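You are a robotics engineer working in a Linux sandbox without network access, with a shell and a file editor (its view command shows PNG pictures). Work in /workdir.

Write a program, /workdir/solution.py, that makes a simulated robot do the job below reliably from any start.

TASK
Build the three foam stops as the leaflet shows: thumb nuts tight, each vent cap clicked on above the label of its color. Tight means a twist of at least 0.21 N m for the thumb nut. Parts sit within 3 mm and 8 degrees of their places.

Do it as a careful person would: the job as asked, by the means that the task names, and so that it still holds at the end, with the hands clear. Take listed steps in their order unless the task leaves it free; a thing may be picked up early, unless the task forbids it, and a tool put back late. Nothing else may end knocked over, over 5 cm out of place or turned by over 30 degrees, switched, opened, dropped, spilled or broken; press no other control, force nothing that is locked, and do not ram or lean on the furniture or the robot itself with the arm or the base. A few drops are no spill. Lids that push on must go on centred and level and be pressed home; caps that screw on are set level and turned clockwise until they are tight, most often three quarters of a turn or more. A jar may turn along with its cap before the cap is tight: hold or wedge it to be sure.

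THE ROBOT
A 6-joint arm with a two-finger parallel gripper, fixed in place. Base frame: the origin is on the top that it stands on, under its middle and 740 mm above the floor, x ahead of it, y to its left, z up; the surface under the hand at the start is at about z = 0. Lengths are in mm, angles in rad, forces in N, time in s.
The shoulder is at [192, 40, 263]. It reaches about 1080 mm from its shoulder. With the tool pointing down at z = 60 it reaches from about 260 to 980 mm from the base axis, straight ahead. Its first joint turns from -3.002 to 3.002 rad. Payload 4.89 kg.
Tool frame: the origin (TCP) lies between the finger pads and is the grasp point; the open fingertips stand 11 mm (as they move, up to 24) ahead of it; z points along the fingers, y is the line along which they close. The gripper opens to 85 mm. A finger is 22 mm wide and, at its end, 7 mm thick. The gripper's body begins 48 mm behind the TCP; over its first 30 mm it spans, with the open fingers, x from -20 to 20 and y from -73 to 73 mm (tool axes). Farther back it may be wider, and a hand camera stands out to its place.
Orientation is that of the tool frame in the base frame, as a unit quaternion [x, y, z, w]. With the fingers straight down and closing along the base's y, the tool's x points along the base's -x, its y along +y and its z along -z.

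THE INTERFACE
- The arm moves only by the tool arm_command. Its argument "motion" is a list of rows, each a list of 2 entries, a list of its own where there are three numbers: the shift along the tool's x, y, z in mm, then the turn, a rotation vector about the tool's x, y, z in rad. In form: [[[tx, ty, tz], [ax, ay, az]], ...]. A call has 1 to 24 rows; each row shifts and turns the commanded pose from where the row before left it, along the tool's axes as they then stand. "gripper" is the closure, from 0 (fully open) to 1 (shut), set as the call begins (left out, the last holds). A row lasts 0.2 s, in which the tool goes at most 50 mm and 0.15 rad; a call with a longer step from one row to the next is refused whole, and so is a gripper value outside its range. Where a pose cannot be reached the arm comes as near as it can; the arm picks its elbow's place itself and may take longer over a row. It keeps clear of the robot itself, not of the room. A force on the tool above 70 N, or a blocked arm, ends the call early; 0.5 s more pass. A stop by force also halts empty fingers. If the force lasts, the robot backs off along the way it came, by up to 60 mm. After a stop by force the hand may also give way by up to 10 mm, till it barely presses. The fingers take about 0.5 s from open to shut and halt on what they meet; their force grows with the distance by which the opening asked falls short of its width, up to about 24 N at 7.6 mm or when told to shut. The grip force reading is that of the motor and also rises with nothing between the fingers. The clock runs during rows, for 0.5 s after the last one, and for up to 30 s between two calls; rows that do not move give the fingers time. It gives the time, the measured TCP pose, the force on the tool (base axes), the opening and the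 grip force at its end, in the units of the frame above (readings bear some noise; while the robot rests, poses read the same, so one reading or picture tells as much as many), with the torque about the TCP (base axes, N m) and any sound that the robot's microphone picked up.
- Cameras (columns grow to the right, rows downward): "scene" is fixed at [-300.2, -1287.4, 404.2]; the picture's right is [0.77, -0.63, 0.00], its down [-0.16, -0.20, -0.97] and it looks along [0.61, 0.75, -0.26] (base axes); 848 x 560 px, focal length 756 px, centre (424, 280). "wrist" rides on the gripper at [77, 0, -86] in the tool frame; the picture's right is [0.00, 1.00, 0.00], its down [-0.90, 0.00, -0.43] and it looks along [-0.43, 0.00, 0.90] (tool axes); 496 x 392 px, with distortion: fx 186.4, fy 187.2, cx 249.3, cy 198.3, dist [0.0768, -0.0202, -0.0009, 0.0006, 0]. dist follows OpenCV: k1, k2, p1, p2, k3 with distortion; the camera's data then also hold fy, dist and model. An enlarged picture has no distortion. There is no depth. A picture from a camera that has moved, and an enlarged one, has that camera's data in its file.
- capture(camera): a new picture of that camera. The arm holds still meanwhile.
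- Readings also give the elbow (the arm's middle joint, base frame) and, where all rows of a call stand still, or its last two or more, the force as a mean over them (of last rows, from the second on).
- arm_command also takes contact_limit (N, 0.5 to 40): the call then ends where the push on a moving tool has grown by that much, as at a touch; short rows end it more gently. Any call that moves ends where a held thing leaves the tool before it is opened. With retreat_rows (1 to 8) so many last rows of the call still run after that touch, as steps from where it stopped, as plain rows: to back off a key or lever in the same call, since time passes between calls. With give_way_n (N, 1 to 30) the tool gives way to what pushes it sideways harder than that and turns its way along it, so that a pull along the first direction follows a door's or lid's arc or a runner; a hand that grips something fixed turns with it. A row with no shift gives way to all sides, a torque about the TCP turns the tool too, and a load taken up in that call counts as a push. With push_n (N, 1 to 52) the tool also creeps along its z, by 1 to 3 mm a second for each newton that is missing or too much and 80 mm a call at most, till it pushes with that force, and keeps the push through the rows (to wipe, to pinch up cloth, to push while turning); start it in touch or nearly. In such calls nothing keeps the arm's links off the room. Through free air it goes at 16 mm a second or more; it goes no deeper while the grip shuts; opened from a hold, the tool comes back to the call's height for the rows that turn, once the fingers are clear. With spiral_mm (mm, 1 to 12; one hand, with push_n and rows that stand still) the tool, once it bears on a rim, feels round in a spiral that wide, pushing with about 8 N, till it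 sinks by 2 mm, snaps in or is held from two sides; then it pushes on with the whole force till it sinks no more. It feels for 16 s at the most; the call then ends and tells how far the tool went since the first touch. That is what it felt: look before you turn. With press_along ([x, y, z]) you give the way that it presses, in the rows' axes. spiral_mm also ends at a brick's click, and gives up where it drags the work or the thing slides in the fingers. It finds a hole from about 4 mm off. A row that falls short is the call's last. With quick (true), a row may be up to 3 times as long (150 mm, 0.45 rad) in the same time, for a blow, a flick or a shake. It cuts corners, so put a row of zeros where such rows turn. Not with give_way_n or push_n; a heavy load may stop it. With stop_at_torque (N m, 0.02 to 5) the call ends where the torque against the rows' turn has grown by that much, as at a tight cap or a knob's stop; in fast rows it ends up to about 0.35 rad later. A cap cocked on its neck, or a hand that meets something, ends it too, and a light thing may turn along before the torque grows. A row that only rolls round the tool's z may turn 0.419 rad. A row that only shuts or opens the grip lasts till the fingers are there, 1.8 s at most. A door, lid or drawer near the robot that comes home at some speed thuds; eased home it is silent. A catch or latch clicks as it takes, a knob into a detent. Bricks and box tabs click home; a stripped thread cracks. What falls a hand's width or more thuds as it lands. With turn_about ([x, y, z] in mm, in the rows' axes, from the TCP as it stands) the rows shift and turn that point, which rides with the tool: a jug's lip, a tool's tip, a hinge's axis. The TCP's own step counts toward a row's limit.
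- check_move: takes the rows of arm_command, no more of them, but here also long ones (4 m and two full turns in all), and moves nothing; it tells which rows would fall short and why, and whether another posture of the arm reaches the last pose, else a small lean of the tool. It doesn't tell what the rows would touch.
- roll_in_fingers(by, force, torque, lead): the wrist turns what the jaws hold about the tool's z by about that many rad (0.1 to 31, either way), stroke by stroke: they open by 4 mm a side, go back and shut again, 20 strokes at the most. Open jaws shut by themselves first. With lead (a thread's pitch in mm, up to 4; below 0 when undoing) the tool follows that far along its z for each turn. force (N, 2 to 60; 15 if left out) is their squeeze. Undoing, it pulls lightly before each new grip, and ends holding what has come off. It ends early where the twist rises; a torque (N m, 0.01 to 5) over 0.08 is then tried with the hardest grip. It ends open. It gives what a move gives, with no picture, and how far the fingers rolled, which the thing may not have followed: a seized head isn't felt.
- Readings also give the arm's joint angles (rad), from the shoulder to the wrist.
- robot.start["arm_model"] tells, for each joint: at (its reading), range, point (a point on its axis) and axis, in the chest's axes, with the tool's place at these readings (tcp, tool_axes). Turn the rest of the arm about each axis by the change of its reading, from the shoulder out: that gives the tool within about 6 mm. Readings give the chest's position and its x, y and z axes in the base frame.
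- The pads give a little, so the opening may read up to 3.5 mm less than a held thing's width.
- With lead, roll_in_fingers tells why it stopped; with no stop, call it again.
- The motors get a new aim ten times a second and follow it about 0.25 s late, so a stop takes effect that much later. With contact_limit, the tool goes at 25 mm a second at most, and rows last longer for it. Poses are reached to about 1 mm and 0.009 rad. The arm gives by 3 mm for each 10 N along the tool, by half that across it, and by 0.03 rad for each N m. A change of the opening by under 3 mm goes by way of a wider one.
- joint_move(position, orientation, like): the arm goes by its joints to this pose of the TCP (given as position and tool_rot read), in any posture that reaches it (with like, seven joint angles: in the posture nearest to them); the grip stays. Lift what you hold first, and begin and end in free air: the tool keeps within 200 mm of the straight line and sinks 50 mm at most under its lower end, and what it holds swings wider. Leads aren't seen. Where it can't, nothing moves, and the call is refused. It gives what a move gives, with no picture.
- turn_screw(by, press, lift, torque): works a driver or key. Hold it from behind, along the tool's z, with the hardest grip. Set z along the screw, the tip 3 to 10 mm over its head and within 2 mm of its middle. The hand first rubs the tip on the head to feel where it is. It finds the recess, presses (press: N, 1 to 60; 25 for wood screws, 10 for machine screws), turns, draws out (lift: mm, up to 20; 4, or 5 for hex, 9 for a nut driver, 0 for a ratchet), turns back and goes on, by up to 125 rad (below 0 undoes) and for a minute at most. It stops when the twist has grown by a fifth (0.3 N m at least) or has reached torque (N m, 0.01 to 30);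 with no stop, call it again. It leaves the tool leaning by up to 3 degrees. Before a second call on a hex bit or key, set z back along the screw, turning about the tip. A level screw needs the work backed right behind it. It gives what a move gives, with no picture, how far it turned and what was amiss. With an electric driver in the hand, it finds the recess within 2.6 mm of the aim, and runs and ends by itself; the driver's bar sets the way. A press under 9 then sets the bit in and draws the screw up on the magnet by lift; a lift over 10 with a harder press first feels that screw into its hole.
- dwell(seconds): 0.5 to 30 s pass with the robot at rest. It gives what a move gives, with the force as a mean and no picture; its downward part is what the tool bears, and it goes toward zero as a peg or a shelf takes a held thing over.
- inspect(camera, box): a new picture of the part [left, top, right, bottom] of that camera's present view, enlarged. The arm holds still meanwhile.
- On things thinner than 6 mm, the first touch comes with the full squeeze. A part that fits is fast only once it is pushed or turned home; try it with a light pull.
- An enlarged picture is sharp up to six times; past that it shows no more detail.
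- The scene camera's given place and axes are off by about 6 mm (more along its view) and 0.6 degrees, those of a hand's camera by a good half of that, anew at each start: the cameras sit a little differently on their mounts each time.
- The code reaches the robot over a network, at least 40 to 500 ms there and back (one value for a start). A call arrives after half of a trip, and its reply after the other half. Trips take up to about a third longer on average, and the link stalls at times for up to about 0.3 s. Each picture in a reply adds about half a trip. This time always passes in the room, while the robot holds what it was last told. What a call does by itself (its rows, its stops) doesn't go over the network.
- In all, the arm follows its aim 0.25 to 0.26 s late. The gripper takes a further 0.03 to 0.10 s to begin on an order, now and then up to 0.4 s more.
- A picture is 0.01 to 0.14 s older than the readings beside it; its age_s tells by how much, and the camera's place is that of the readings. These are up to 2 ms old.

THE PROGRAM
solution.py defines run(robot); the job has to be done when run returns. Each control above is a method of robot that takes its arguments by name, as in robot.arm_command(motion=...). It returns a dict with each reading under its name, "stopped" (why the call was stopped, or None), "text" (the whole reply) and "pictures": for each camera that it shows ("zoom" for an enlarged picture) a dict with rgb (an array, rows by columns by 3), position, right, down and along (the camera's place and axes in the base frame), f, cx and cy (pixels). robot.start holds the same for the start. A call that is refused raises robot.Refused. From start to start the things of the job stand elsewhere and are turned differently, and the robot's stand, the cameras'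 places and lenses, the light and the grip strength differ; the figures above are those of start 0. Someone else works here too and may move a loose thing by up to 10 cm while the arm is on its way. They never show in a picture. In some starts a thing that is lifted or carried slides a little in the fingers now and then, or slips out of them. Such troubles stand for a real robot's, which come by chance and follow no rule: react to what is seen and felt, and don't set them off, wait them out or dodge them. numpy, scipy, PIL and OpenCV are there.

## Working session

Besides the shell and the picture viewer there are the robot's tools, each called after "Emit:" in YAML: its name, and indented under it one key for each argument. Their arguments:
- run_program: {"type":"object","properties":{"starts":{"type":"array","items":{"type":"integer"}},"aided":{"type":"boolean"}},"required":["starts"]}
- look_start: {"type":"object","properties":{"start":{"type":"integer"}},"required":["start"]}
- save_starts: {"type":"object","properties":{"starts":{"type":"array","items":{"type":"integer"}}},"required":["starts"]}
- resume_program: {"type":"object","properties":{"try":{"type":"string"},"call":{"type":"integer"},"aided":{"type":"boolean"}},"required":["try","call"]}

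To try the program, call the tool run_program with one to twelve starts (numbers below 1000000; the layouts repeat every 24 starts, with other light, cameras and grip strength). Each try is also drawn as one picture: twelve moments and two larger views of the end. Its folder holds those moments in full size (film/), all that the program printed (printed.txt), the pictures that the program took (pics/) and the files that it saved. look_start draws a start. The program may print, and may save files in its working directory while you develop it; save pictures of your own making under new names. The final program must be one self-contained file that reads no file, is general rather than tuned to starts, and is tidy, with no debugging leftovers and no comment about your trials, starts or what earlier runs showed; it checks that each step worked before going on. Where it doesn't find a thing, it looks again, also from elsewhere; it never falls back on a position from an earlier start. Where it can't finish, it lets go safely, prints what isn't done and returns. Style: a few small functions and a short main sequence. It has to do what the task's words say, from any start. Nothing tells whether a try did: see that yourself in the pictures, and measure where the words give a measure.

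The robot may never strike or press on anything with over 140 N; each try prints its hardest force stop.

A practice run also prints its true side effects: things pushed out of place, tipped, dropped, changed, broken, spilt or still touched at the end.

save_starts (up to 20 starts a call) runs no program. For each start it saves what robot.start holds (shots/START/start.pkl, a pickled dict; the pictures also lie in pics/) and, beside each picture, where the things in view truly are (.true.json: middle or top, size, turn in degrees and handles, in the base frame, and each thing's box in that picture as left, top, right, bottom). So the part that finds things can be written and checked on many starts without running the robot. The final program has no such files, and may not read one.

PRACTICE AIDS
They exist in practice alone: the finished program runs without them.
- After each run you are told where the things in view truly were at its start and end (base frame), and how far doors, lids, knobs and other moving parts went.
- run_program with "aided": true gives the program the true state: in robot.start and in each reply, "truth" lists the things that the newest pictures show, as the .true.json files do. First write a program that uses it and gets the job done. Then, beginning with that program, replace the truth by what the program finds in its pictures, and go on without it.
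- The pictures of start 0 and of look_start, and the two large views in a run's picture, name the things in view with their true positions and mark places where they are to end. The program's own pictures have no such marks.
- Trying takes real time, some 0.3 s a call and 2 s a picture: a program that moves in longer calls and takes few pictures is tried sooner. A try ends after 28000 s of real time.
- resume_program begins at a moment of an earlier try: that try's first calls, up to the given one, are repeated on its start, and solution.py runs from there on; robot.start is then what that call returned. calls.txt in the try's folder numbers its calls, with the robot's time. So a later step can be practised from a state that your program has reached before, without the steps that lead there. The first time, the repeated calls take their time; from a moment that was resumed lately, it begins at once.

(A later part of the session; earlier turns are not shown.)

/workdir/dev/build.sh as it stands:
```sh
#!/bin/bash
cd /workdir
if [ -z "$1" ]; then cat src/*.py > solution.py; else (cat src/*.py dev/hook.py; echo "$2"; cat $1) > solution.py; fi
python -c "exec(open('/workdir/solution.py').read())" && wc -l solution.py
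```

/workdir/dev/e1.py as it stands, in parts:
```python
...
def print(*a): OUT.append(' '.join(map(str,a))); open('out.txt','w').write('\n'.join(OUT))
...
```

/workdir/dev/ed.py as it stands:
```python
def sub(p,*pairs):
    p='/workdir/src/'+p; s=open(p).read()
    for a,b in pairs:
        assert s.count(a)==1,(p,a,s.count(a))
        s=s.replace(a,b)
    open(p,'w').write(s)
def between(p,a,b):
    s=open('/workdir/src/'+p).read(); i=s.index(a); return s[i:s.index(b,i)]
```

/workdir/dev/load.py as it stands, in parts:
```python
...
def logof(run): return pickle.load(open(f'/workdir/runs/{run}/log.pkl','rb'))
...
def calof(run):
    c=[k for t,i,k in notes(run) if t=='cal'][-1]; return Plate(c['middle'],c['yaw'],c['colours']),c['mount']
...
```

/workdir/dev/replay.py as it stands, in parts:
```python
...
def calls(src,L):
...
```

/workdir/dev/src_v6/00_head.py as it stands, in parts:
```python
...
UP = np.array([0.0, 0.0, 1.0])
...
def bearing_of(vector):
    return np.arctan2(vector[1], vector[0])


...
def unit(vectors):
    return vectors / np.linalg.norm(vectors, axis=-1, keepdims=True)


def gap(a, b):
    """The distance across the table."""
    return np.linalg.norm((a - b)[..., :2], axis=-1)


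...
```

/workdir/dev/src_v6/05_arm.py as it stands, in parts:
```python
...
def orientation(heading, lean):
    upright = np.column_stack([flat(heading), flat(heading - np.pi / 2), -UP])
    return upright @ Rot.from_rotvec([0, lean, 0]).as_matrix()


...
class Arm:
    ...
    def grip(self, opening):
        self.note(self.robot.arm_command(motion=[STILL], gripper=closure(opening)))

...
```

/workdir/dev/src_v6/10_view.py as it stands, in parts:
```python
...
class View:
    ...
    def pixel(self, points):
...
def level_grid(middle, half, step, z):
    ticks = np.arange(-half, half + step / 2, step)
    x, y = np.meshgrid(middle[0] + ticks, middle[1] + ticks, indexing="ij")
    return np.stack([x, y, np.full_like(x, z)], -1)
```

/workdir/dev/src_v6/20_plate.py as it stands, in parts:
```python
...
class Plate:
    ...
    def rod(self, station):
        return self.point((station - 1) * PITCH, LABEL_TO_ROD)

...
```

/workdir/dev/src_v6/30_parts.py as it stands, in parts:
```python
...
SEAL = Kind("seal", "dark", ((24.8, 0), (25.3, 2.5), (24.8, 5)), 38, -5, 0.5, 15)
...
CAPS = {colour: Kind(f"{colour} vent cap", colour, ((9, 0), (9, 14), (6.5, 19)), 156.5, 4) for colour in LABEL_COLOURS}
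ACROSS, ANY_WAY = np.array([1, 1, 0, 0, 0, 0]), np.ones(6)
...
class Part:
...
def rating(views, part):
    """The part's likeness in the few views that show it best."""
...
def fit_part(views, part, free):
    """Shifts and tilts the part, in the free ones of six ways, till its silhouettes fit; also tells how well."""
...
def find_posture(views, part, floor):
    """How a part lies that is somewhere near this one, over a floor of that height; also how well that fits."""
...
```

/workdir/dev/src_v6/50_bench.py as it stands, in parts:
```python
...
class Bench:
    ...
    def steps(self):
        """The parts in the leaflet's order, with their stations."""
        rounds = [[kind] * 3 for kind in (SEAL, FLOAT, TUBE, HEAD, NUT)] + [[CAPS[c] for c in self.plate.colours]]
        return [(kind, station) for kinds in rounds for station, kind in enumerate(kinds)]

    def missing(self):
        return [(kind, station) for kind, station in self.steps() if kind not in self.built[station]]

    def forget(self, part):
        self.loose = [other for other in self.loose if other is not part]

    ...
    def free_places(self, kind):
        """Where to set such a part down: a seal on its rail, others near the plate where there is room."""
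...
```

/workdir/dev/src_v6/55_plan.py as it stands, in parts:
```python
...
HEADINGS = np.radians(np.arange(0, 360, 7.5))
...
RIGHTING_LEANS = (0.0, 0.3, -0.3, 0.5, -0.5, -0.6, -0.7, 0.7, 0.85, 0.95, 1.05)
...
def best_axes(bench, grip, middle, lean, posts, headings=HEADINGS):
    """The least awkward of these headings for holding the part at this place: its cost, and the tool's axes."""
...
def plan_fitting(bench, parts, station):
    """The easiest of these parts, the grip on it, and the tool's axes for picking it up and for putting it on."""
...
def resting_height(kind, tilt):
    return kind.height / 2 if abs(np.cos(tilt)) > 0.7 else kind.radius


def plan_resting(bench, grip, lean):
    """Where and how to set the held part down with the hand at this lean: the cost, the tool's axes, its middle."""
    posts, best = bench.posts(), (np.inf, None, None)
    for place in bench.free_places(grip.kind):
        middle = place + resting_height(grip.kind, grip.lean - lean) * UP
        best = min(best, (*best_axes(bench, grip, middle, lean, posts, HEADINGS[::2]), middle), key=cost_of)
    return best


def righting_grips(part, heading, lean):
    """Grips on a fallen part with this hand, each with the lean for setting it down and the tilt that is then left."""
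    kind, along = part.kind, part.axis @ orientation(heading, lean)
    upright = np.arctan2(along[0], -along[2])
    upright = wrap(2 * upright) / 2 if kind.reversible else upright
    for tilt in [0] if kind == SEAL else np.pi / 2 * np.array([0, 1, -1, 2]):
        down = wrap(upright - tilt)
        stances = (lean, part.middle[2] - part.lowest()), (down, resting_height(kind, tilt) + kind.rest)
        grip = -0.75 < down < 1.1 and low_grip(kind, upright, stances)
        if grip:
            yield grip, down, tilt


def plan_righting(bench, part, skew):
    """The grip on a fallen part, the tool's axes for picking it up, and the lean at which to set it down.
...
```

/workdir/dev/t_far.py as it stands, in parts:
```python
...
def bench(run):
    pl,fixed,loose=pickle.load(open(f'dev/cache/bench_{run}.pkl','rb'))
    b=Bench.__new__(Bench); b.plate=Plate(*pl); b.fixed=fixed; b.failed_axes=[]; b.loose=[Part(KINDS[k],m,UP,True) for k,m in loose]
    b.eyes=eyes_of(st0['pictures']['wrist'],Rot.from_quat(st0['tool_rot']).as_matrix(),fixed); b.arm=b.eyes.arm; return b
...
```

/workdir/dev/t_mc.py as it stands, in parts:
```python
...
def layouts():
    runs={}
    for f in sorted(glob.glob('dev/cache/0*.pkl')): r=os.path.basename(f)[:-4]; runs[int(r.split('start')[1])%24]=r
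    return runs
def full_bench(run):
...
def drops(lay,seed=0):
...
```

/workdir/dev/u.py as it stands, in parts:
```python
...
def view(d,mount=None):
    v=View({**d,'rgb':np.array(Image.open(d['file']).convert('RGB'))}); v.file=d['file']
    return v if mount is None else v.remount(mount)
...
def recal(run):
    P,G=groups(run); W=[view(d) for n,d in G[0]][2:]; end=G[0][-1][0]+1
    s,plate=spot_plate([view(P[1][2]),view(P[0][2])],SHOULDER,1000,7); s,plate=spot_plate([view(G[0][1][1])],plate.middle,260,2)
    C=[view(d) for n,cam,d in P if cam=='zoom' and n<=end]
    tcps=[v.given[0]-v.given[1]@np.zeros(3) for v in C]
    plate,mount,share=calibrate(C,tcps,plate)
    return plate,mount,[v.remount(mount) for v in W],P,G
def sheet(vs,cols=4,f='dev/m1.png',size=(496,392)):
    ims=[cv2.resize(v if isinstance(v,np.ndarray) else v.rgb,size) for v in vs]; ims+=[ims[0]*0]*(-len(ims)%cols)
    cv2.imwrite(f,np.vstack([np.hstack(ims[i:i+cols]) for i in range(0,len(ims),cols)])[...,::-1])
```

View /workdir/dev/m1.png

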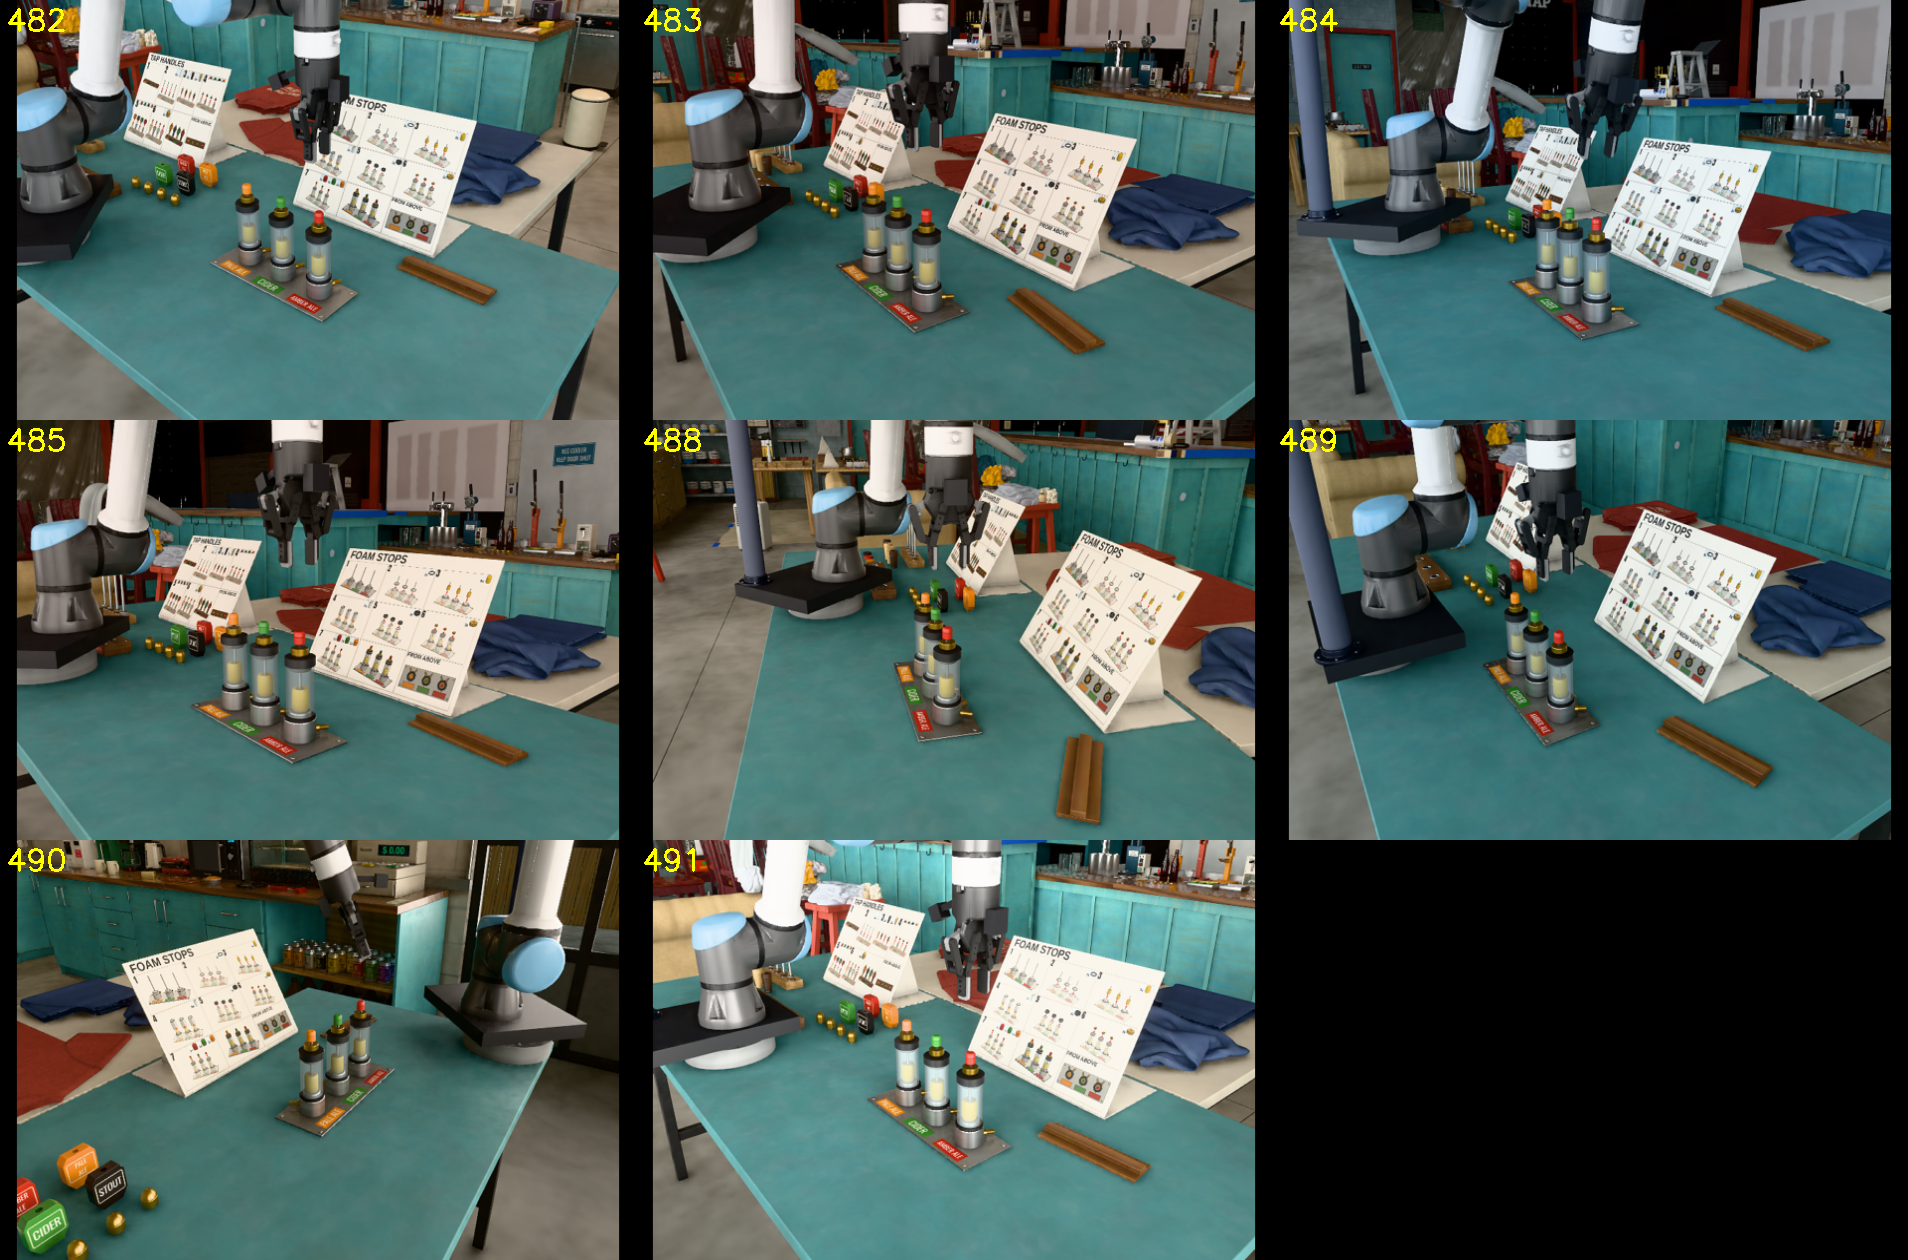

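```bash
cd /workdir && grep -l "passed its limit" runs/*/printed.txt | while read f; do echo $f; grep "passed its limit" $f | cut -c1-100; done; for f in $(grep -l "passed its limit" runs/*/out.txt); do echo $f; grep -B2 -A1 "! .*passed its limit" $f | cut -c1-190 | head -12; done; cat dev/u.py
```

```text
runs/018_start24/printed.txt
thumb nut, foam stop 3: stopped in row 17: the force on the tool passed its limit at 70 N (the readi
thumb nut, foam stop 3: stopped in row 7: the force on the tool passed its limit at 98 N (the readin
thumb nut, foam stop 3: stopped in row 7: the force on the tool passed its limit at 70 N (the readin
thumb nut, foam stop 3: stopped in row 3: the force on the tool passed its limit at 83 N (the readin
thumb nut, foam stop 3: stopped in row 5: the force on the tool passed its limit at 70 N (the readin
thumb nut, foam stop 3: stopped in row 5: the force on the tool passed its limit at 70 N (the readin
runs/019_start53/printed.txt
seal, foam stop 1: stopped in row 1: the force on the tool passed its limit at 70 N (the readings ar
seal, foam stop 2: stopped in row 1: the force on the tool passed its limit at 70 N (the readings ar
runs/035_start483/printed.txt
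thumb nut, foam stop 1: stopped in row 1: the force on the tool passed its limit at 70 N (the readin
runs/009_start2/out.txt
[255 554s]    ! roll_in_fingers mean force: [-0.1, 0.14, 0.45]|fingers rolled: 18.85|strokes: 7 [-1.   0.3  0. ]
[256 621s]    ! roll_in_fingers mean force: [-0.11, 0.0, -0.03]|fingers rolled: 6.266|strokes: 8 [ 0.4  0.6 -0.7]
[257 672s]    ! roll_in_fingers stops so far: 1, the hardest at 70 N|stopped: the force on the tool passed its limit at 70 N (the readings are from after the stop); the commanded pose is now
[258 684s]    ! roll_in_fingers mean force: [0.04, 0.01, 0.09]|stops so far: 1, the hardest at 70 N|fingers rolled: 0.035|strokes: 2|stopped: the twist at the wrist rose to the torque asked 
runs/010_start2/out.txt
[122 242s]    roll -2.66 j -2.61 tq 0.11 F [-1.5  1.6  7.9] tcp [ 500.2 -138.9  159.6] open 38.50
[122 242s]     off [-0.  -0.  40.5] [ 0.   0.3 -0. ]
[123 244s]    ! arm_command stopped in row 1: the force on the tool passed its limit at 99 N (the readings are from after the stop); the commanded pose is now the measured one [-0.4 -1.   0.
[124 245s]    ! arm_command stopped in row 1: the force on the tool passed its limit at 74 N (the readings are from after the stop); the commanded pose is now the measured one [-2.2  0.8  9.
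[127 252s]    gripped 88.30 -0.00 [-6.7  0.6 46. ]
runs/018_start24/out.txt
[572 1138s]    TWIST 0.37 past nan gf 29.60
[574 1140s] == thumb nut 2 [ 220.  -441.4   10.6] [158.  52.] [90. 52.] short 0.00
[575 1149s]    ! arm_command stopped in row 17: the force on the tool passed its limit at 70 N (the readings are from after the stop); the commanded pose is now the measured one [4.8 1.3 0.4
[575 1149s]    SETBACK pick stopped in row 17: the force on the tool passed its limit at 70 N (the readings are from after the stop)
[601 1204s] survey 11 views 4 of 4 []
[601 1204s] == thumb nut 2 [ 220.  -441.4   10.6] [172.  52.] [90. 52.] short 0.00
[603 1219s]    ! arm_command stopped in row 7: the force on the tool passed its limit at 98 N (the readings are from after the stop); the commanded pose is now the measured one [ 1.9 -1.3  4
[603 1219s]    SETBACK pick stopped in row 7: the force on the tool passed its limit at 98 N (the readings are from after the stop)
[630 1277s] survey 11 views 4 of 4 []
[630 1277s] == thumb nut 2 [ 220.  -441.4   10.6] [158.  52.] [90. 52.] short 0.00
[632 1292s]    ! arm_command stopped in row 7: the force on the tool passed its limit at 70 N (the readings are from after the stop); the commanded pose is now the measured one [3.8 1.2 2.6]
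[632 1292s]    SETBACK pick stopped in row 7: the force on the tool passed its limit at 70 N (the readings are from after the stop)
runs/019_start53/out.txt
[87 193s]    sink over 1.19 in hand true-est [-5.8 -2.  -0. ] tilt 5
[98 218s]    NOTE look_at_rod seal True [-7.2  2.4  6.9] 0.86 true-est [-7.1  2.3  6.8] tilt 22
[103 242s]    ! arm_command stopped in row 1: the force on the tool passed its limit at 70 N (the readings are from after the stop); the commanded pose is now the measured one [ 3.   3.4 -0.
[103 242s]    SETBACK square_up stopped in row 1: the force on the tool passed its limit at 70 N (the readings are from after the stop)
--
[124 286s]    SETBACK fit injected drop
[135 312s]    NOTE look_at_rod seal True [10.   8.1  4.7] 0.80 true-est [10.6  8.5  4.8] tilt 32
[140 336s]    ! arm_command stopped in row 1: the force on the tool passed its limit at 70 N (the readings are from after the stop); the commanded pose is now the measured one [ 1.2  0.7 -2.
[140 336s]    SETBACK square_up stopped in row 1: the force on the tool passed its limit at 70 N (the readings are from after the stop)
import sys; sys.path.insert(0,'dev')
from load import *
from PIL import Image
def pics(run):
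    out=[]
    for f in sorted(glob.glob(f'runs/{run}/pics/*.json')):
        n,cam=f.split('/')[-1][:-5].split('_',1); d=json.load(open(f)); d['file']=f[:-5]+'.png'; out.append((int(n),cam,d))
    return out
def view(d,mount=None):
    v=View({**d,'rgb':np.array(Image.open(d['file']).convert('RGB'))}); v.file=d['file']
    return v if mount is None else v.remount(mount)
def groups(run):
    """runs of wide pictures (tours)"""
    P=pics(run); G=[[]]; last=0
    for n,cam,d in P:
        if cam=='wrist':
            if n-last>8: G.append([])
            G[-1].append((n,d)); last=n
    return P,G
def recal(run):
    P,G=groups(run); W=[view(d) for n,d in G[0]][2:]; end=G[0][-1][0]+1
    s,plate=spot_plate([view(P[1][2]),view(P[0][2])],SHOULDER,1000,7); s,plate=spot_plate([view(G[0][1][1])],plate.middle,260,2)
    C=[view(d) for n,cam,d in P if cam=='zoom' and n<=end]
    tcps=[v.given[0]-v.given[1]@np.zeros(3) for v in C]
    plate,mount,share=calibrate(C,tcps,plate)
    return plate,mount,[v.remount(mount) for v in W],P,G
def sheet(vs,cols=4,f='dev/m1.png',size=(496,392)):
    ims=[cv2.resize(v if isinstance(v,np.ndarray) else v.rgb,size) for v in vs]; ims+=[ims[0]*0]*(-len(ims)%cols)
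    cv2.imwrite(f,np.vstack([np.hstack(ims[i:i+cols]) for i in range(0,len(ims),cols)])[...,::-1])
```

```bash
cd /workdir && python - <<'E'
L=[l.split() for l in open('runs/035_start483/calls.txt')]
ins=[int(l[0]) for l in L if l[3]=='inspect']
print(ins[-22:])
i=[a for a,b in zip(ins,ins[2:]) if b-a<12 and a>250][0]
j=max(k for k in ins if k<i)
print([(int(L[k][0]),round(float(L[k][1])-float(L[k-1][1]),1)) for k in range(j-1,i+60)])
E
python - <<'E'
import sys; sys.path.insert(0,'/workdir/dev')
from load import *
# forces in the tighten phases of traced runs
for run in ['032_start3','032_start14','032_start344','032_start397','031_start349','031_start355','031_start373']:
    L=logof(run); plate,_=calof(run); G=[];J=[];S=[];O=[]
    for (n,k,r),(n0,k0,r0) in zip(L[1:],L):
        if n=='arm_command':
            p=np.array(r['position'])
            if min(gap(p,plate.rod(s)) for s in range(3))<4 and 155<p[2]<172 and 24<r['opening']<46:
                m=k['motion']; F=np.array(r['ft_force'])
                if k.get('gripper')==1: G.append(F)
                elif 'stop_at_torque' in k: S.append(F)
                elif len(m)<=3 and m[0][1][2]>0.09 and r['opening']<31: J.append(F)
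                else: O.append(F)
    f=lambda A:'n%d max|xy| %.0f z %.0f..%.0f'%(len(A),np.linalg.norm(np.array(A)[:,:2],axis=1).max(),np.array(A)[:,2].min(),np.array(A)[:,2].max())
    print(run,'grip',f(G),'| stroke',f(S),'| jerk',f(J),'| other',f(O))
E
```

```text
[158, 174, 177, 180, 183, 198, 213, 227, 244, 258, 274, 285, 295, 310, 388, 391, 394, 414, 497, 582, 597, 613]
[(310, 0.2), (311, 1.0), (312, 1.7), (313, 0.9), (314, 1.0), (315, 0.9), (316, 1.6), (317, 4.5), (318, 1.0), (319, 2.3), (320, 1.1), (321, 1.3), (322, 5.6), (323, 1.7), (324, 1.9), (325, 1.0), (326, 0.9), (327, 0.9), (328, 1.1), (329, 3.5), (330, 1.6), (331, 3.3), (332, 0.9), (333, 0.9), (334, 1.0), (335, 1.1), (336, 3.5), (337, 1.6), (338, 3.3), (339, 0.9), (340, 1.3), (341, 3.5), (342, 1.6), (343, 3.5), (344, 0.9), (345, 1.1), (346, 3.6), (347, 1.5), (348, 3.5), (349, 1.0), (350, 0.9), (351, 0.9), (352, 1.1), (353, 3.5), (354, 1.6), (355, 3.4), (356, 0.9), (357, 1.0), (358, 0.9), (359, 0.9), (360, 1.1), (361, 3.6), (362, 1.1), (363, 3.3), (364, 1.0), (365, 0.9), (366, 0.9), (367, 1.0), (368, 1.1), (369, 3.5), (370, 1.6), (371, 3.3), (372, 0.9), (373, 0.9), (374, 1.2), (375, 1.6), (376, 1.1), (377, 1.7), (378, 1.0), (379, 0.9), (380, 0.9), (381, 0.9), (382, 1.1), (383, 1.3), (384, 1.3), (385, 5.8), (386, 5.5), (387, 1.3), (388, 0.2), (389, 5.7), (390, 0.9), (391, 0.2), (392, 5.7), (393, 0.9), (394, 0.2), (395, 2.9), (396, 1.9), (397, 1.2), (398, 1.1), (399, 1.1), (400, 0.9), (401, 1.0), (402, 0.9), (403, 0.9), (404, 0.9), (405, 1.1), (406, 1.0), (407, 0.9), (408, 0.9), (409, 0.9), (410, 1.6), (411, 1.3), (412, 6.6), (413, 1.1), (414, 0.3), (415, 1.0), (416, 1.6), (417, 1.0), (418, 0.9), (419, 0.9), (420, 1.1), (421, 3.5), (422, 0.9), (423, 0.9), (424, 1.0), (425, 2.2), (426, 1.1), (427, 1.4), (428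, 5.5), (429, 2.1), (430, 1.9), (431, 1.0), (432, 0.9), (433, 0.9), (434, 1.1), (435, 3.7), (436, 1.5), (437, 3.5), (438, 0.9), (439, 1.0), (440, 0.9), (441, 0.9), (442, 1.1), (443, 3.5), (444, 1.8), (445, 3.5), (446, 0.9), (447, 1.1), (448, 3.7)]
032_start3 grip n27 max|xy| 4 z -1..3 | stroke n24 max|xy| 6 z -1..6 | jerk n13 max|xy| 6 z -0..4 | other n121 max|xy| 3 z -1..4
032_start14 grip n27 max|xy| 3 z -1..3 | stroke n24 max|xy| 7 z -1..4 | jerk n15 max|xy| 7 z -1..4 | other n113 max|xy| 4 z -2..5
032_start344 grip n27 max|xy| 4 z -0..2 | stroke n24 max|xy| 6 z -1..5 | jerk n13 max|xy| 5 z -2..3 | other n130 max|xy| 3 z -1..4
032_start397 grip n27 max|xy| 3 z -0..2 | stroke n24 max|xy| 5 z -1..6 | jerk n13 max|xy| 5 z -1..4 | other n114 max|xy| 3 z -2..6
031_start349 grip n27 max|xy| 4 z -1..3 | stroke n24 max|xy| 7 z -1..4 | jerk n15 max|xy| 5 z -4..3 | other n133 max|xy| 4 z -1..8
031_start355 grip n27 max|xy| 3 z -0..3 | stroke n24 max|xy| 5 z -1..4 | jerk n18 max|xy| 4 z -0..4 | other n117 max|xy| 4 z -1..3
031_start373 grip n30 max|xy| 4 z -0..3 | stroke n24 max|xy| 8 z -1..5 | jerk n53 max|xy| 6 z -1..3 | other n129 max|xy| 3 z -1..6
```

```bash
cd /workdir && python - <<'E'
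import sys; sys.path.insert(0,'/workdir/dev')
from load import *
L=logof('010_start2')
for i in range(117,129):
    n,k,r=L[i]; m=k.get('motion')
    print(i,n,{a:b for a,b in k.items() if a!='motion'},len(m) if m else '',np.round(m[0],2).tolist() if m else '',r.get('position'),r.get('ft_force'),r.get('wrist_torque'),r.get('opening'),r.get('clock'))
print(L[123][2]['text'][:900])
import re
for run in ['032_start3','032_start14','032_start344','032_start397','031_start349','031_start355','031_start373']:
    L=logof(run); last=None; o=[]
    for i,(n,k,r) in enumerate(L):
        h=[l for l in r['text'].splitlines() if l.startswith('hardest press')]
        if h: o.append((i,re.findall(r'[\d.]+',h[0])[0],'grip' if 'gripper' in k and len(k['motion'])==1 else ''))
    print(run,len(o),o[:20])
E
```

```text
117 arm_command {'gripper': 0.5247058823529411} 1 [[0, 0, 0], [0, 0, 0]] [499.3, -138.8, 169.8] [0.4, -0.1, 0.2] [0.03, -0.03, 0.01] 40.1 236.1
118 arm_command {} 1 [[-0.02, -0.1, -25.0], [-0.0, 0.0, -0.0]] [500.0, -138.8, 195.0] [-0.3, 0.5, 0.3] [-0.02, -0.02, -0.01] 40.1 236.9
119 inspect {'camera': 'wrist', 'box': [184.1020727930897, 162.26915395904336, 310.2676772684816, 261.9806800766918]}   None None None None None
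120 arm_command {'gripper': 0.5247058823529411} 4 [[0.0, -0.1, -30.14], [0.0, 0.0, 0.0]] [501.1, -138.7, 158.6] [-4.2, 2.8, 23.6] [0.07, 0.18, 0.02] 43.2 238.7
121 arm_command {'contact_limit': 8} 1 [[0.19, -0.2, 32.73], [0.0, 0.0, 0.0]] [501.6, -139.3, 159.3] [-0.2, 0.3, 4.4] [-0.05, 0.08, 0.04] 39.9 239.7
122 arm_command {'gripper': 0.5482352941176472} 10 [[0, 0, 0], [0, 0, 0]] [500.2, -138.9, 159.6] [-1.5, 1.6, 7.9] [-0.02, 0.13, -0.11] 38.5 242.5
123 arm_command {} 1 [[0.16, -0.03, 40.49], [0.0, 0.0, -0.0]] [500.6, -139.4, 157.0] [-0.4, -1.0, 0.3] [0.11, -0.16, -0.01] 52.7 243.5
124 arm_command {} 1 [[-0.57, 0.1, 37.89], [0.0, 0.0, 0.0]] [500.4, -139.9, 157.5] [-2.2, 0.8, 9.2] [0.07, -0.13, -0.02] 43.6 244.9
125 arm_command {} 1 [[-1.02, -0.43, 38.39], [0.0, -0.0, 0.01]] [500.9, -139.7, 129.7] [-5.2, -1.6, 33.8] [-0.1, 0.15, 0.16] 87.9 245.7
126 arm_command {} 1 [[-0.5, 0.14, 5.0], [-0.0, -0.0, -0.0]] [501.0, -139.7, 129.6] [-5.6, -1.2, 46.7] [0.08, 0.34, 0.03] 88.3 246.5
127 arm_command {'gripper': 1.0} 1 [[0, 0, 0], [0, 0, 0]] [501.2, -139.9, 129.5] [-6.7, 0.6, 46.0] [0.02, 0.05, 0.0] 88.3 252.1
128 arm_command {'stop_at_torque': 0.1} 21 [[0.0, 0.0, 0.04], [0.0, 0.0, 0.25]] [501.3, -140.1, 131.0] [-0.3, 0.7, 7.2] [0.05, 0.03, 0.01] 87.3 252.9
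clock: 243.5
position: [500.6, -139.4, 157.0]
tool_rot: [0.844, -0.537, -0.001, 0.0]
ft_force: [-0.4, -1.0, 0.3]
wrist_torque: [0.11, -0.16, -0.01]
opening: 52.7
grasp_force: 6.4
joint angles: [-0.6, 0.168, 0.0, 2.208, 2.375, 1.571, -2.609]
elbow: [125.9, -34.9, 683.6]
joints allow a turn about the tool's z of: [5.585, -0.349]
chest position: [0.1, -0.1, 263.1]
chest axes: [[1.0, -0.0001, 0.0001], [0.0001, 1.0, 0.0], [-0.0001, 0.0, 1.0]]
stops so far: 1, the hardest at 99 N
stopped in row 1: the force on the tool passed its limit at 99 N (the readings are from after the stop); the commanded pose is now the measured one
032_start3 0 []
032_start14 0 []
032_start344 0 []
032_start397 0 []
031_start349 0 []
031_start355 0 []
031_start373 0 []
```

```bash
cd /workdir && cat > dev/t_489.py <<'E'
import sys; sys.path.insert(0,'dev')
from u import *
run='035_start489'; plate,mount,W,P,G=recal(run); G=[g for g in G if g]
print([(g[0][0],g[-1][0],len(g)) for g in G])
Z=[(n,d) for n,c,d in P if c=='zoom' and n>G[3][-1][0]]
T=[[Z[0]]]
for n,d in Z[1:]:
    if n-T[-1][-1][0]>4 or len(T[-1])==3: T.append([])
    T[-1].append((n,d))
ims=[]; K=CAPS['orange']; data=[]
for t in T:
    if len(t)<3: continue
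    V=[view(d,mount) for n,d in t]; v=V[0]; r=v.axes@np.r_[(v.size/2-v.middle)/v.focal,1]; p=v.eye+r*(9.5-v.eye[2])/r[2]
    g=level_grid(p,20,1,9.5).reshape(-1,3); p=g[rating(V,Part(K,g,UP)).argmax()]
    s,q=find_posture(V,Part(K,p,UP),0); data.append((V,p))
    print(t[0][0],s.middle,s.axis*10,'%.2f'%q,'up %.2f down %.2f'%tuple(fit_part(V,Part(K,p,a),ACROSS)[1] for a in (UP,-UP)))
    for (n,d),v in zip(t,V):
        x,y=v.pixel(p).astype(int); im=cv2.resize(np.pad(v.rgb,((60,60),(60,60),(0,0)))[y+10:y+110,x+10:x+110],(160,160),interpolation=cv2.INTER_CUBIC); cv2.putText(im,str(n),(2,14),0,.5,(255,255,0),1); ims.append(im)
sheet(ims,9,size=(160,160)); pickle.dump([([{k:getattr(v,k) for k in vars(v)} for v in V],p) for V,p in data],open('dev/cache/cap489.pkl','wb'))
E
python dev/t_489.py
```

```text
[(0, 104, 26), (1079, 107, 2), (1081, 110, 13), (1111, 127, 9), (196, 238, 16), (587, 627, 16), (723, 762, 16), (939, 978, 16)]
1002 [ 208.8 -670.4    9. ] [-0.2 10.   0. ] 0.87 up 0.46 down 0.39
1021 [ 206.9 -671.4    9. ] [ 0.3 10.   0. ] 0.87 up 0.45 down 0.38
1039 [ 210.4 -672.1    9. ] [ 0. 10.  0.] 0.87 up 0.44 down 0.38
1060 [ 213.4 -670.9    9. ] [ 0.4 10.   0. ] 0.89 up 0.43 down 0.37
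1118 [ 184.4 -626.1    9. ] [ 2.6 -9.7 -0. ] 0.91 up 0.45 down 0.43
1140 [ 209.8 -671.9    9.5] [ 0.  0. 10.] 0.90 up 0.86 down 0.43
146 [ 219.1 -274.6   11.3] [-2.2  6.7 -7.1] 0.19 up 0.10 down 0.10
178 [ 222.4 -377.     9.5] [ 0.  0. 10.] 0.00 up 0.00 down 0.00
244 [ 458.9 -735.3    9.5] [  0.   0. -10.] 0.21 up 0.18 down 0.21
268 [ 438.4 -667.2   11.3] [ 4.1  0.1 -9.1] 0.46 up 0.29 down 0.34
293 [ 221.7 -473.3    9.5] [ 0.  0. 10.] 0.00 up 0.00 down 0.00
632 [ 177.1 -642.3    9. ] [ 0. 10.  0.] 0.00 up 0.00 down 0.00
765 [354.9  -0.4   9. ] [-6.  8.  0.] 0.88 up 0.44 down 0.41
788 [ 208.2 -668.9    9. ] [ 0.1 10.   0. ] 0.88 up 0.47 down 0.37
810 [ 209.5 -670.8    9. ] [ 0.3 10.   0. ] 0.87 up 0.44 down 0.36
833 [ 209.8 -670.9    9. ] [ 0.2 10.   0. ] 0.87 up 0.44 down 0.39
854 [ 210.  -671.9    9. ] [ 0.2 10.   0. ] 0.85 up 0.43 down 0.38
876 [ 209.2 -671.7    9. ] [-0.2 10.   0. ] 0.90 up 0.47 down 0.39
897 [ 211.2 -670.2    9. ] [ 0.1 10.   0. ] 0.87 up 0.44 down 0.38
918 [ 208.7 -670.8    9. ] [ 0. 10.  0.] 0.87 up 0.45 down 0.38
983 [ 208.6 -669.8    9. ] [ 0.2 10.   0. ] 0.88 up 0.44 down 0.39
```

View /workdir/dev/m1.png

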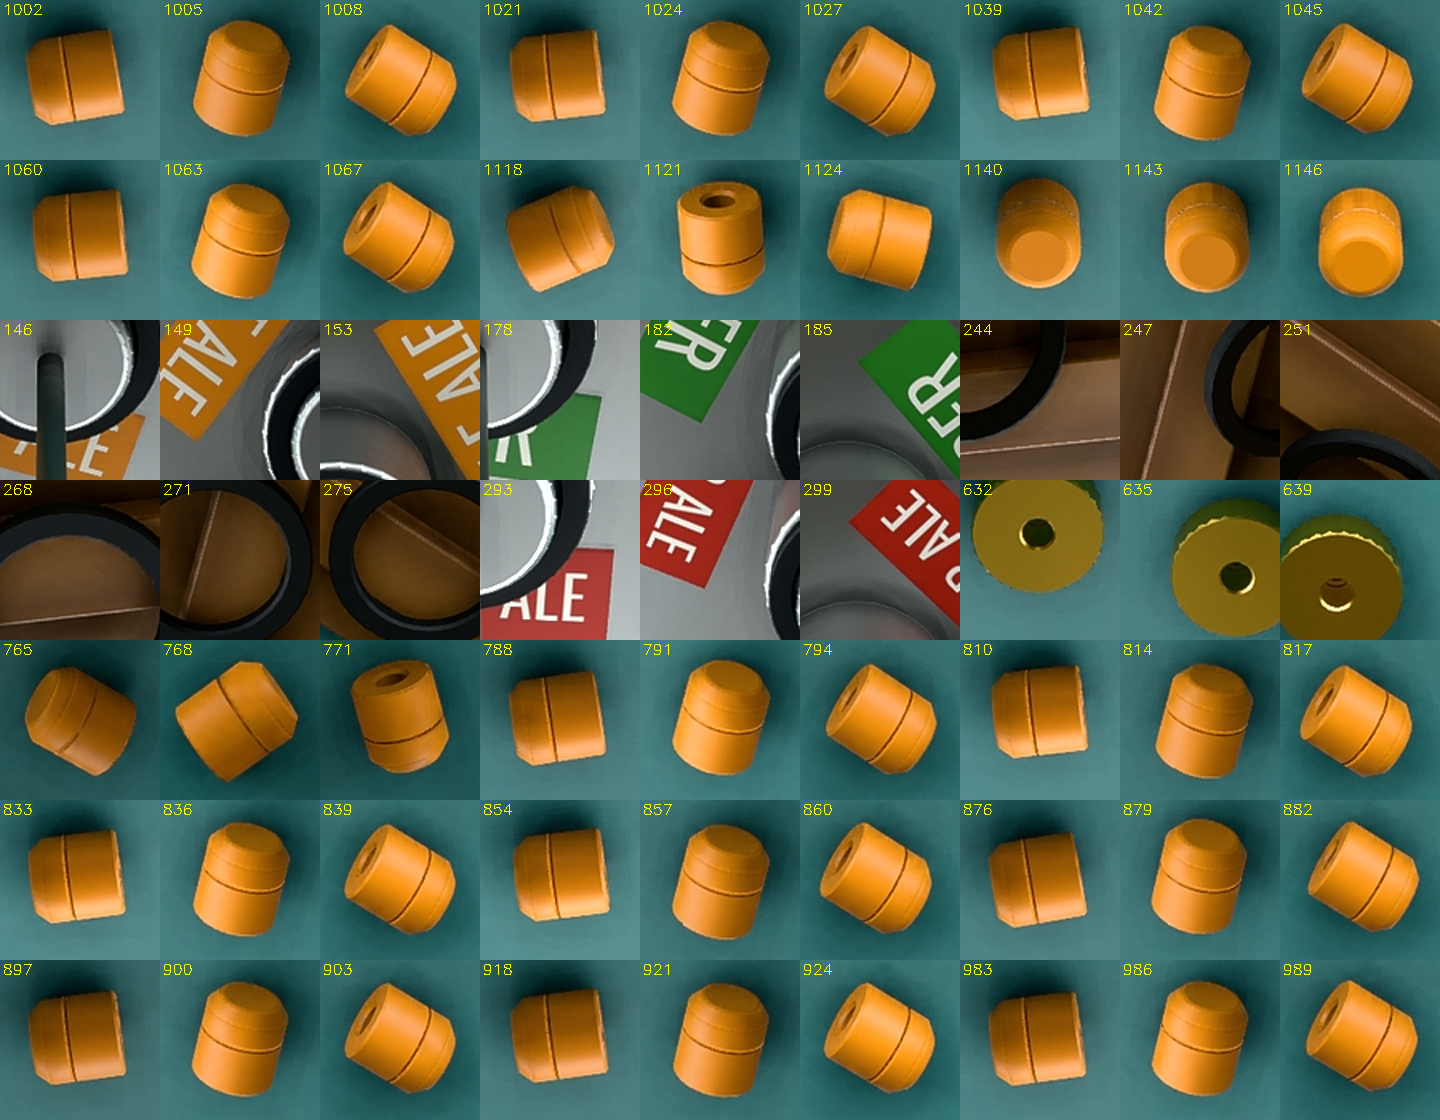

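```bash
cd /workdir && cat > dev/t_loop.py <<'E'
import sys; sys.path.insert(0,'dev')
from t_mc import *
b=full_bench(layouts()[9])
for k,s in b.steps()[:15]: b.built[s].append(k)
b.loose=[p for p in b.loose if p.kind in (CAPS['red'],CAPS['green'])]
q=Part(CAPS['orange'],np.array([209,-671,9.]),unit(np.array([0.01,1,0]))); b.loose.append(q)
print(b.free_places(q.kind))
posts=b.posts(but_part=q); toward=bearing_of(q.axis)
for h,lean in product((toward,toward+np.pi),RIGHTING_LEANS):
    for g,down,tilt in righting_grips(q,h,lean):
        c,a=best_axes(b,g,q.middle,lean,posts,[h]); r=plan_resting(b,g,down)
        if tilt==0 or c<150: print('h %.0f lean %.2f down %.2f tilt %.1f pick %.0f rest %.0f'%(np.degrees(h),lean,down,tilt,c,r[0]),r[2])
print(plan_righting(b,q,0))
E
python dev/t_loop.py
```

```text
[[ 399.6 -350.6    0.2]
 [ 399.6 -286.6    0.2]
 [ 463.6  -30.6    0.2]]
h 89 lean 0.00 down 0.00 tilt 1.6 pick 0 rest 0 [ 399.6 -350.6    9.2]
h 89 lean 0.30 down 0.30 tilt 1.6 pick 0 rest 0 [ 399.6 -350.6    9.2]
h 89 lean -0.30 down -0.30 tilt 1.6 pick 0 rest 0 [463.6 -30.6   9.2]
h 89 lean 0.50 down 0.50 tilt 1.6 pick 0 rest 0 [ 399.6 -350.6    9.2]
h 89 lean -0.50 down 1.07 tilt 0.0 pick 42 rest 0 [ 399.6 -350.6    9.7]
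h 89 lean -0.50 down -0.50 tilt 1.6 pick 42 rest 0 [463.6 -30.6   9.2]
h 89 lean -0.60 down 0.97 tilt 0.0 pick inf rest 0 [ 399.6 -350.6    9.7]
h 89 lean -0.70 down 0.87 tilt 0.0 pick inf rest 0 [ 399.6 -350.6    9.7]
h 89 lean 0.70 down 0.70 tilt 1.6 pick 0 rest 0 [ 399.6 -350.6    9.2]
h 269 lean 0.85 down -0.72 tilt 0.0 pick inf rest 0 [463.6 -30.6   9.7]
h 269 lean 0.95 down -0.62 tilt 0.0 pick inf rest 0 [463.6 -30.6   9.7]
h 269 lean 1.05 down -0.52 tilt 0.0 pick inf rest 0 [463.6 -30.6   9.7]
(Grip(kind=Kind(name='orange vent cap', shade='orange', profile=((9, 0), (9, 14), (6.5, 19)), seat=156.5, tips=4, lean=0.0, rest=0.0), middle=array([ 0. ,  0. , 17.9]), lean=np.float64(1.5707963267948966)), array([[ 0.,  1.,  0.],
       [ 1., -0.,  0.],
       [ 0.,  0., -1.]]), np.float64(0.0))
```

```bash
cd /workdir && cat > dev/t_conv.py <<'E'
import sys; sys.path.insert(0,'dev')
from t_mc import *
from collections import Counter
C=Counter(); t0=time.time()
for lay in sorted(layouts())[int(sys.argv[1])::2]:
    for b,q in drops(lay,int(sys.argv[2])):
        if q.kind==SEAL: continue
        st=[s for k,s in b.missing()][0]; n=0; q0=q; hist=[]
        while True:
            b.loose.append(q)
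            ok=q.axis[2]>0.99 and plan_fitting(b,[q],st)
            plan=None if ok or n==5 else next(filter(None,(plan_righting(b,q,sk) for sk in (0,.2,.4))),None)
            b.forget(q)
            if not plan: break
            g,a,lean=plan; c,axes,m=plan_resting(b,g,lean); q=Part(q.kind,m,axes@orientation(0.,g.lean)[2]); n+=1; hist.append((m[:2].round().tolist(),round(q.axis[2])))
        C[('ok' if ok else 'loop' if n==5 else 'noplan',n)]+=1
        if not ok and n or n>3: print(lay,q.kind.name,round(q0.axis[2]),hist[:4],flush=True)
print(sorted(C.items()),'%.0fs'%(time.time()-t0))
E
(timeout 560 python dev/t_conv.py 0 1 > /tmp/r0 2>&1 & timeout 560 python dev/t_conv.py 1 1 > /tmp/r1 2>&1; wait); cat /tmp/r0 /tmp/r1 | cut -c1-150
```

```text
0 sight tube 0 [([382.0, -596.0], 0), ([382.0, -596.0], 0), ([382.0, -596.0], 0), ([382.0, -596.0], 0)]
0 head -1 [([350.0, -276.0], 0), ([382.0, -596.0], 0), ([382.0, -596.0], 0), ([382.0, -596.0], 0)]
0 green vent cap 0 [([350.0, -596.0], 0), ([350.0, -596.0], 0), ([350.0, -596.0], 0), ([350.0, -596.0], 0)]
2 head 0 [([536.0, -558.0], 0), ([536.0, -558.0], 0), ([536.0, -558.0], 0), ([536.0, -558.0], 0)]
20 head -1 [([542.0, -147.0], 0), ([446.0, -179.0], 0), ([446.0, -179.0], 0), ([446.0, -179.0], 0)]
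[(('loop', 5), 5), (('noplan', 0), 3), (('ok', 0), 67), (('ok', 1), 62), (('ok', 2), 43)] 211s
1 red vent cap 0 [([350.0, -564.0], 0), ([350.0, -564.0], 0), ([350.0, -564.0], 0), ([350.0, -564.0], 0)]
5 head -1 [([558.0, -562.0], 0), ([558.0, -562.0], 0), ([558.0, -562.0], 0), ([558.0, -562.0], 0)]
9 thumb nut -1 [([400.0, -351.0], 0), ([432.0, -351.0], 0), ([432.0, -351.0], 0), ([432.0, -351.0], 0)]
[(('loop', 5), 3), (('noplan', 0), 3), (('ok', 0), 66), (('ok', 1), 46), (('ok', 2), 61), (('ok', 3), 1)] 249s
```

```bash
cd /workdir && python - <<'E'
import sys; sys.path.insert(0,'dev')
from ed import *
sub('55_plan.py',
(between('55_plan.py','def plan_resting','def righting_grips'),
'''def plan_resting(bench, grip, lean):
    """Where and how to set the held part down with the hand at this lean: the cost, the tool's axes, its middle.

    A part that is laid on its side should lie so that the hand can then lean enough to stand it up.
    """
    posts, tilt, best = bench.posts(), grip.lean - lean, (np.inf, None, None)
    next_lean = -0.6 if np.sin(tilt) > 0 else 0.95
    for place, heading in product(bench.free_places(grip.kind), HEADINGS[::2]):
        middle = place + resting_height(grip.kind, tilt) * UP
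        cost, axes = best_axes(bench, grip, middle, lean, posts, [heading])
        if cost < best[0] and abs(np.sin(tilt)) > 0.7:
            cost += min(best_axes(bench, grip, middle, next_lean, posts, [heading])[0], 40)
        best = min(best, (cost, axes, middle), key=cost_of)
    return best


'''))
E
(timeout 560 python dev/t_conv.py 0 1 > /tmp/r0 2>&1 & timeout 560 python dev/t_conv.py 1 1 > /tmp/r1 2>&1; wait); cat /tmp/r0 /tmp/r1 | cut -c1-150
```

```text
[(('noplan', 0), 3), (('ok', 0), 67), (('ok', 1), 62), (('ok', 2), 48)] 226s
[(('noplan', 0), 3), (('ok', 0), 66), (('ok', 1), 46), (('ok', 2), 65)] 261s
```

```bash
cd /workdir; for s in 2 3; do (timeout 280 python dev/t_conv.py 0 $s > /tmp/r0 2>&1 & timeout 280 python dev/t_conv.py 1 $s > /tmp/r1 2>&1; wait); cat /tmp/r0 /tmp/r1 | cut -c1-150; done
```

```text
[(('noplan', 0), 3), (('ok', 0), 65), (('ok', 1), 64), (('ok', 2), 48)] 231s
[(('noplan', 0), 3), (('ok', 0), 49), (('ok', 1), 64), (('ok', 2), 63), (('ok', 3), 1)] 257s
```

```bash
cd /workdir && cat /tmp/r0 /tmp/r1; dev/build.sh && awk 'length>120{print FILENAME": "FNR": "length}' solution.py; cp solution.py dev/clean_v7.py; rm -rf dev/src_v7; cp -r src dev/src_v7
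```

```text
[(('noplan', 0), 3), (('ok', 0), 65), (('ok', 1), 64), (('ok', 2), 48)] 231s
[(('noplan', 0), 3), (('ok', 0), 49), (('ok', 1), 64), (('ok', 2), 63), (('ok', 3), 1)] 257s
1402 solution.py
```

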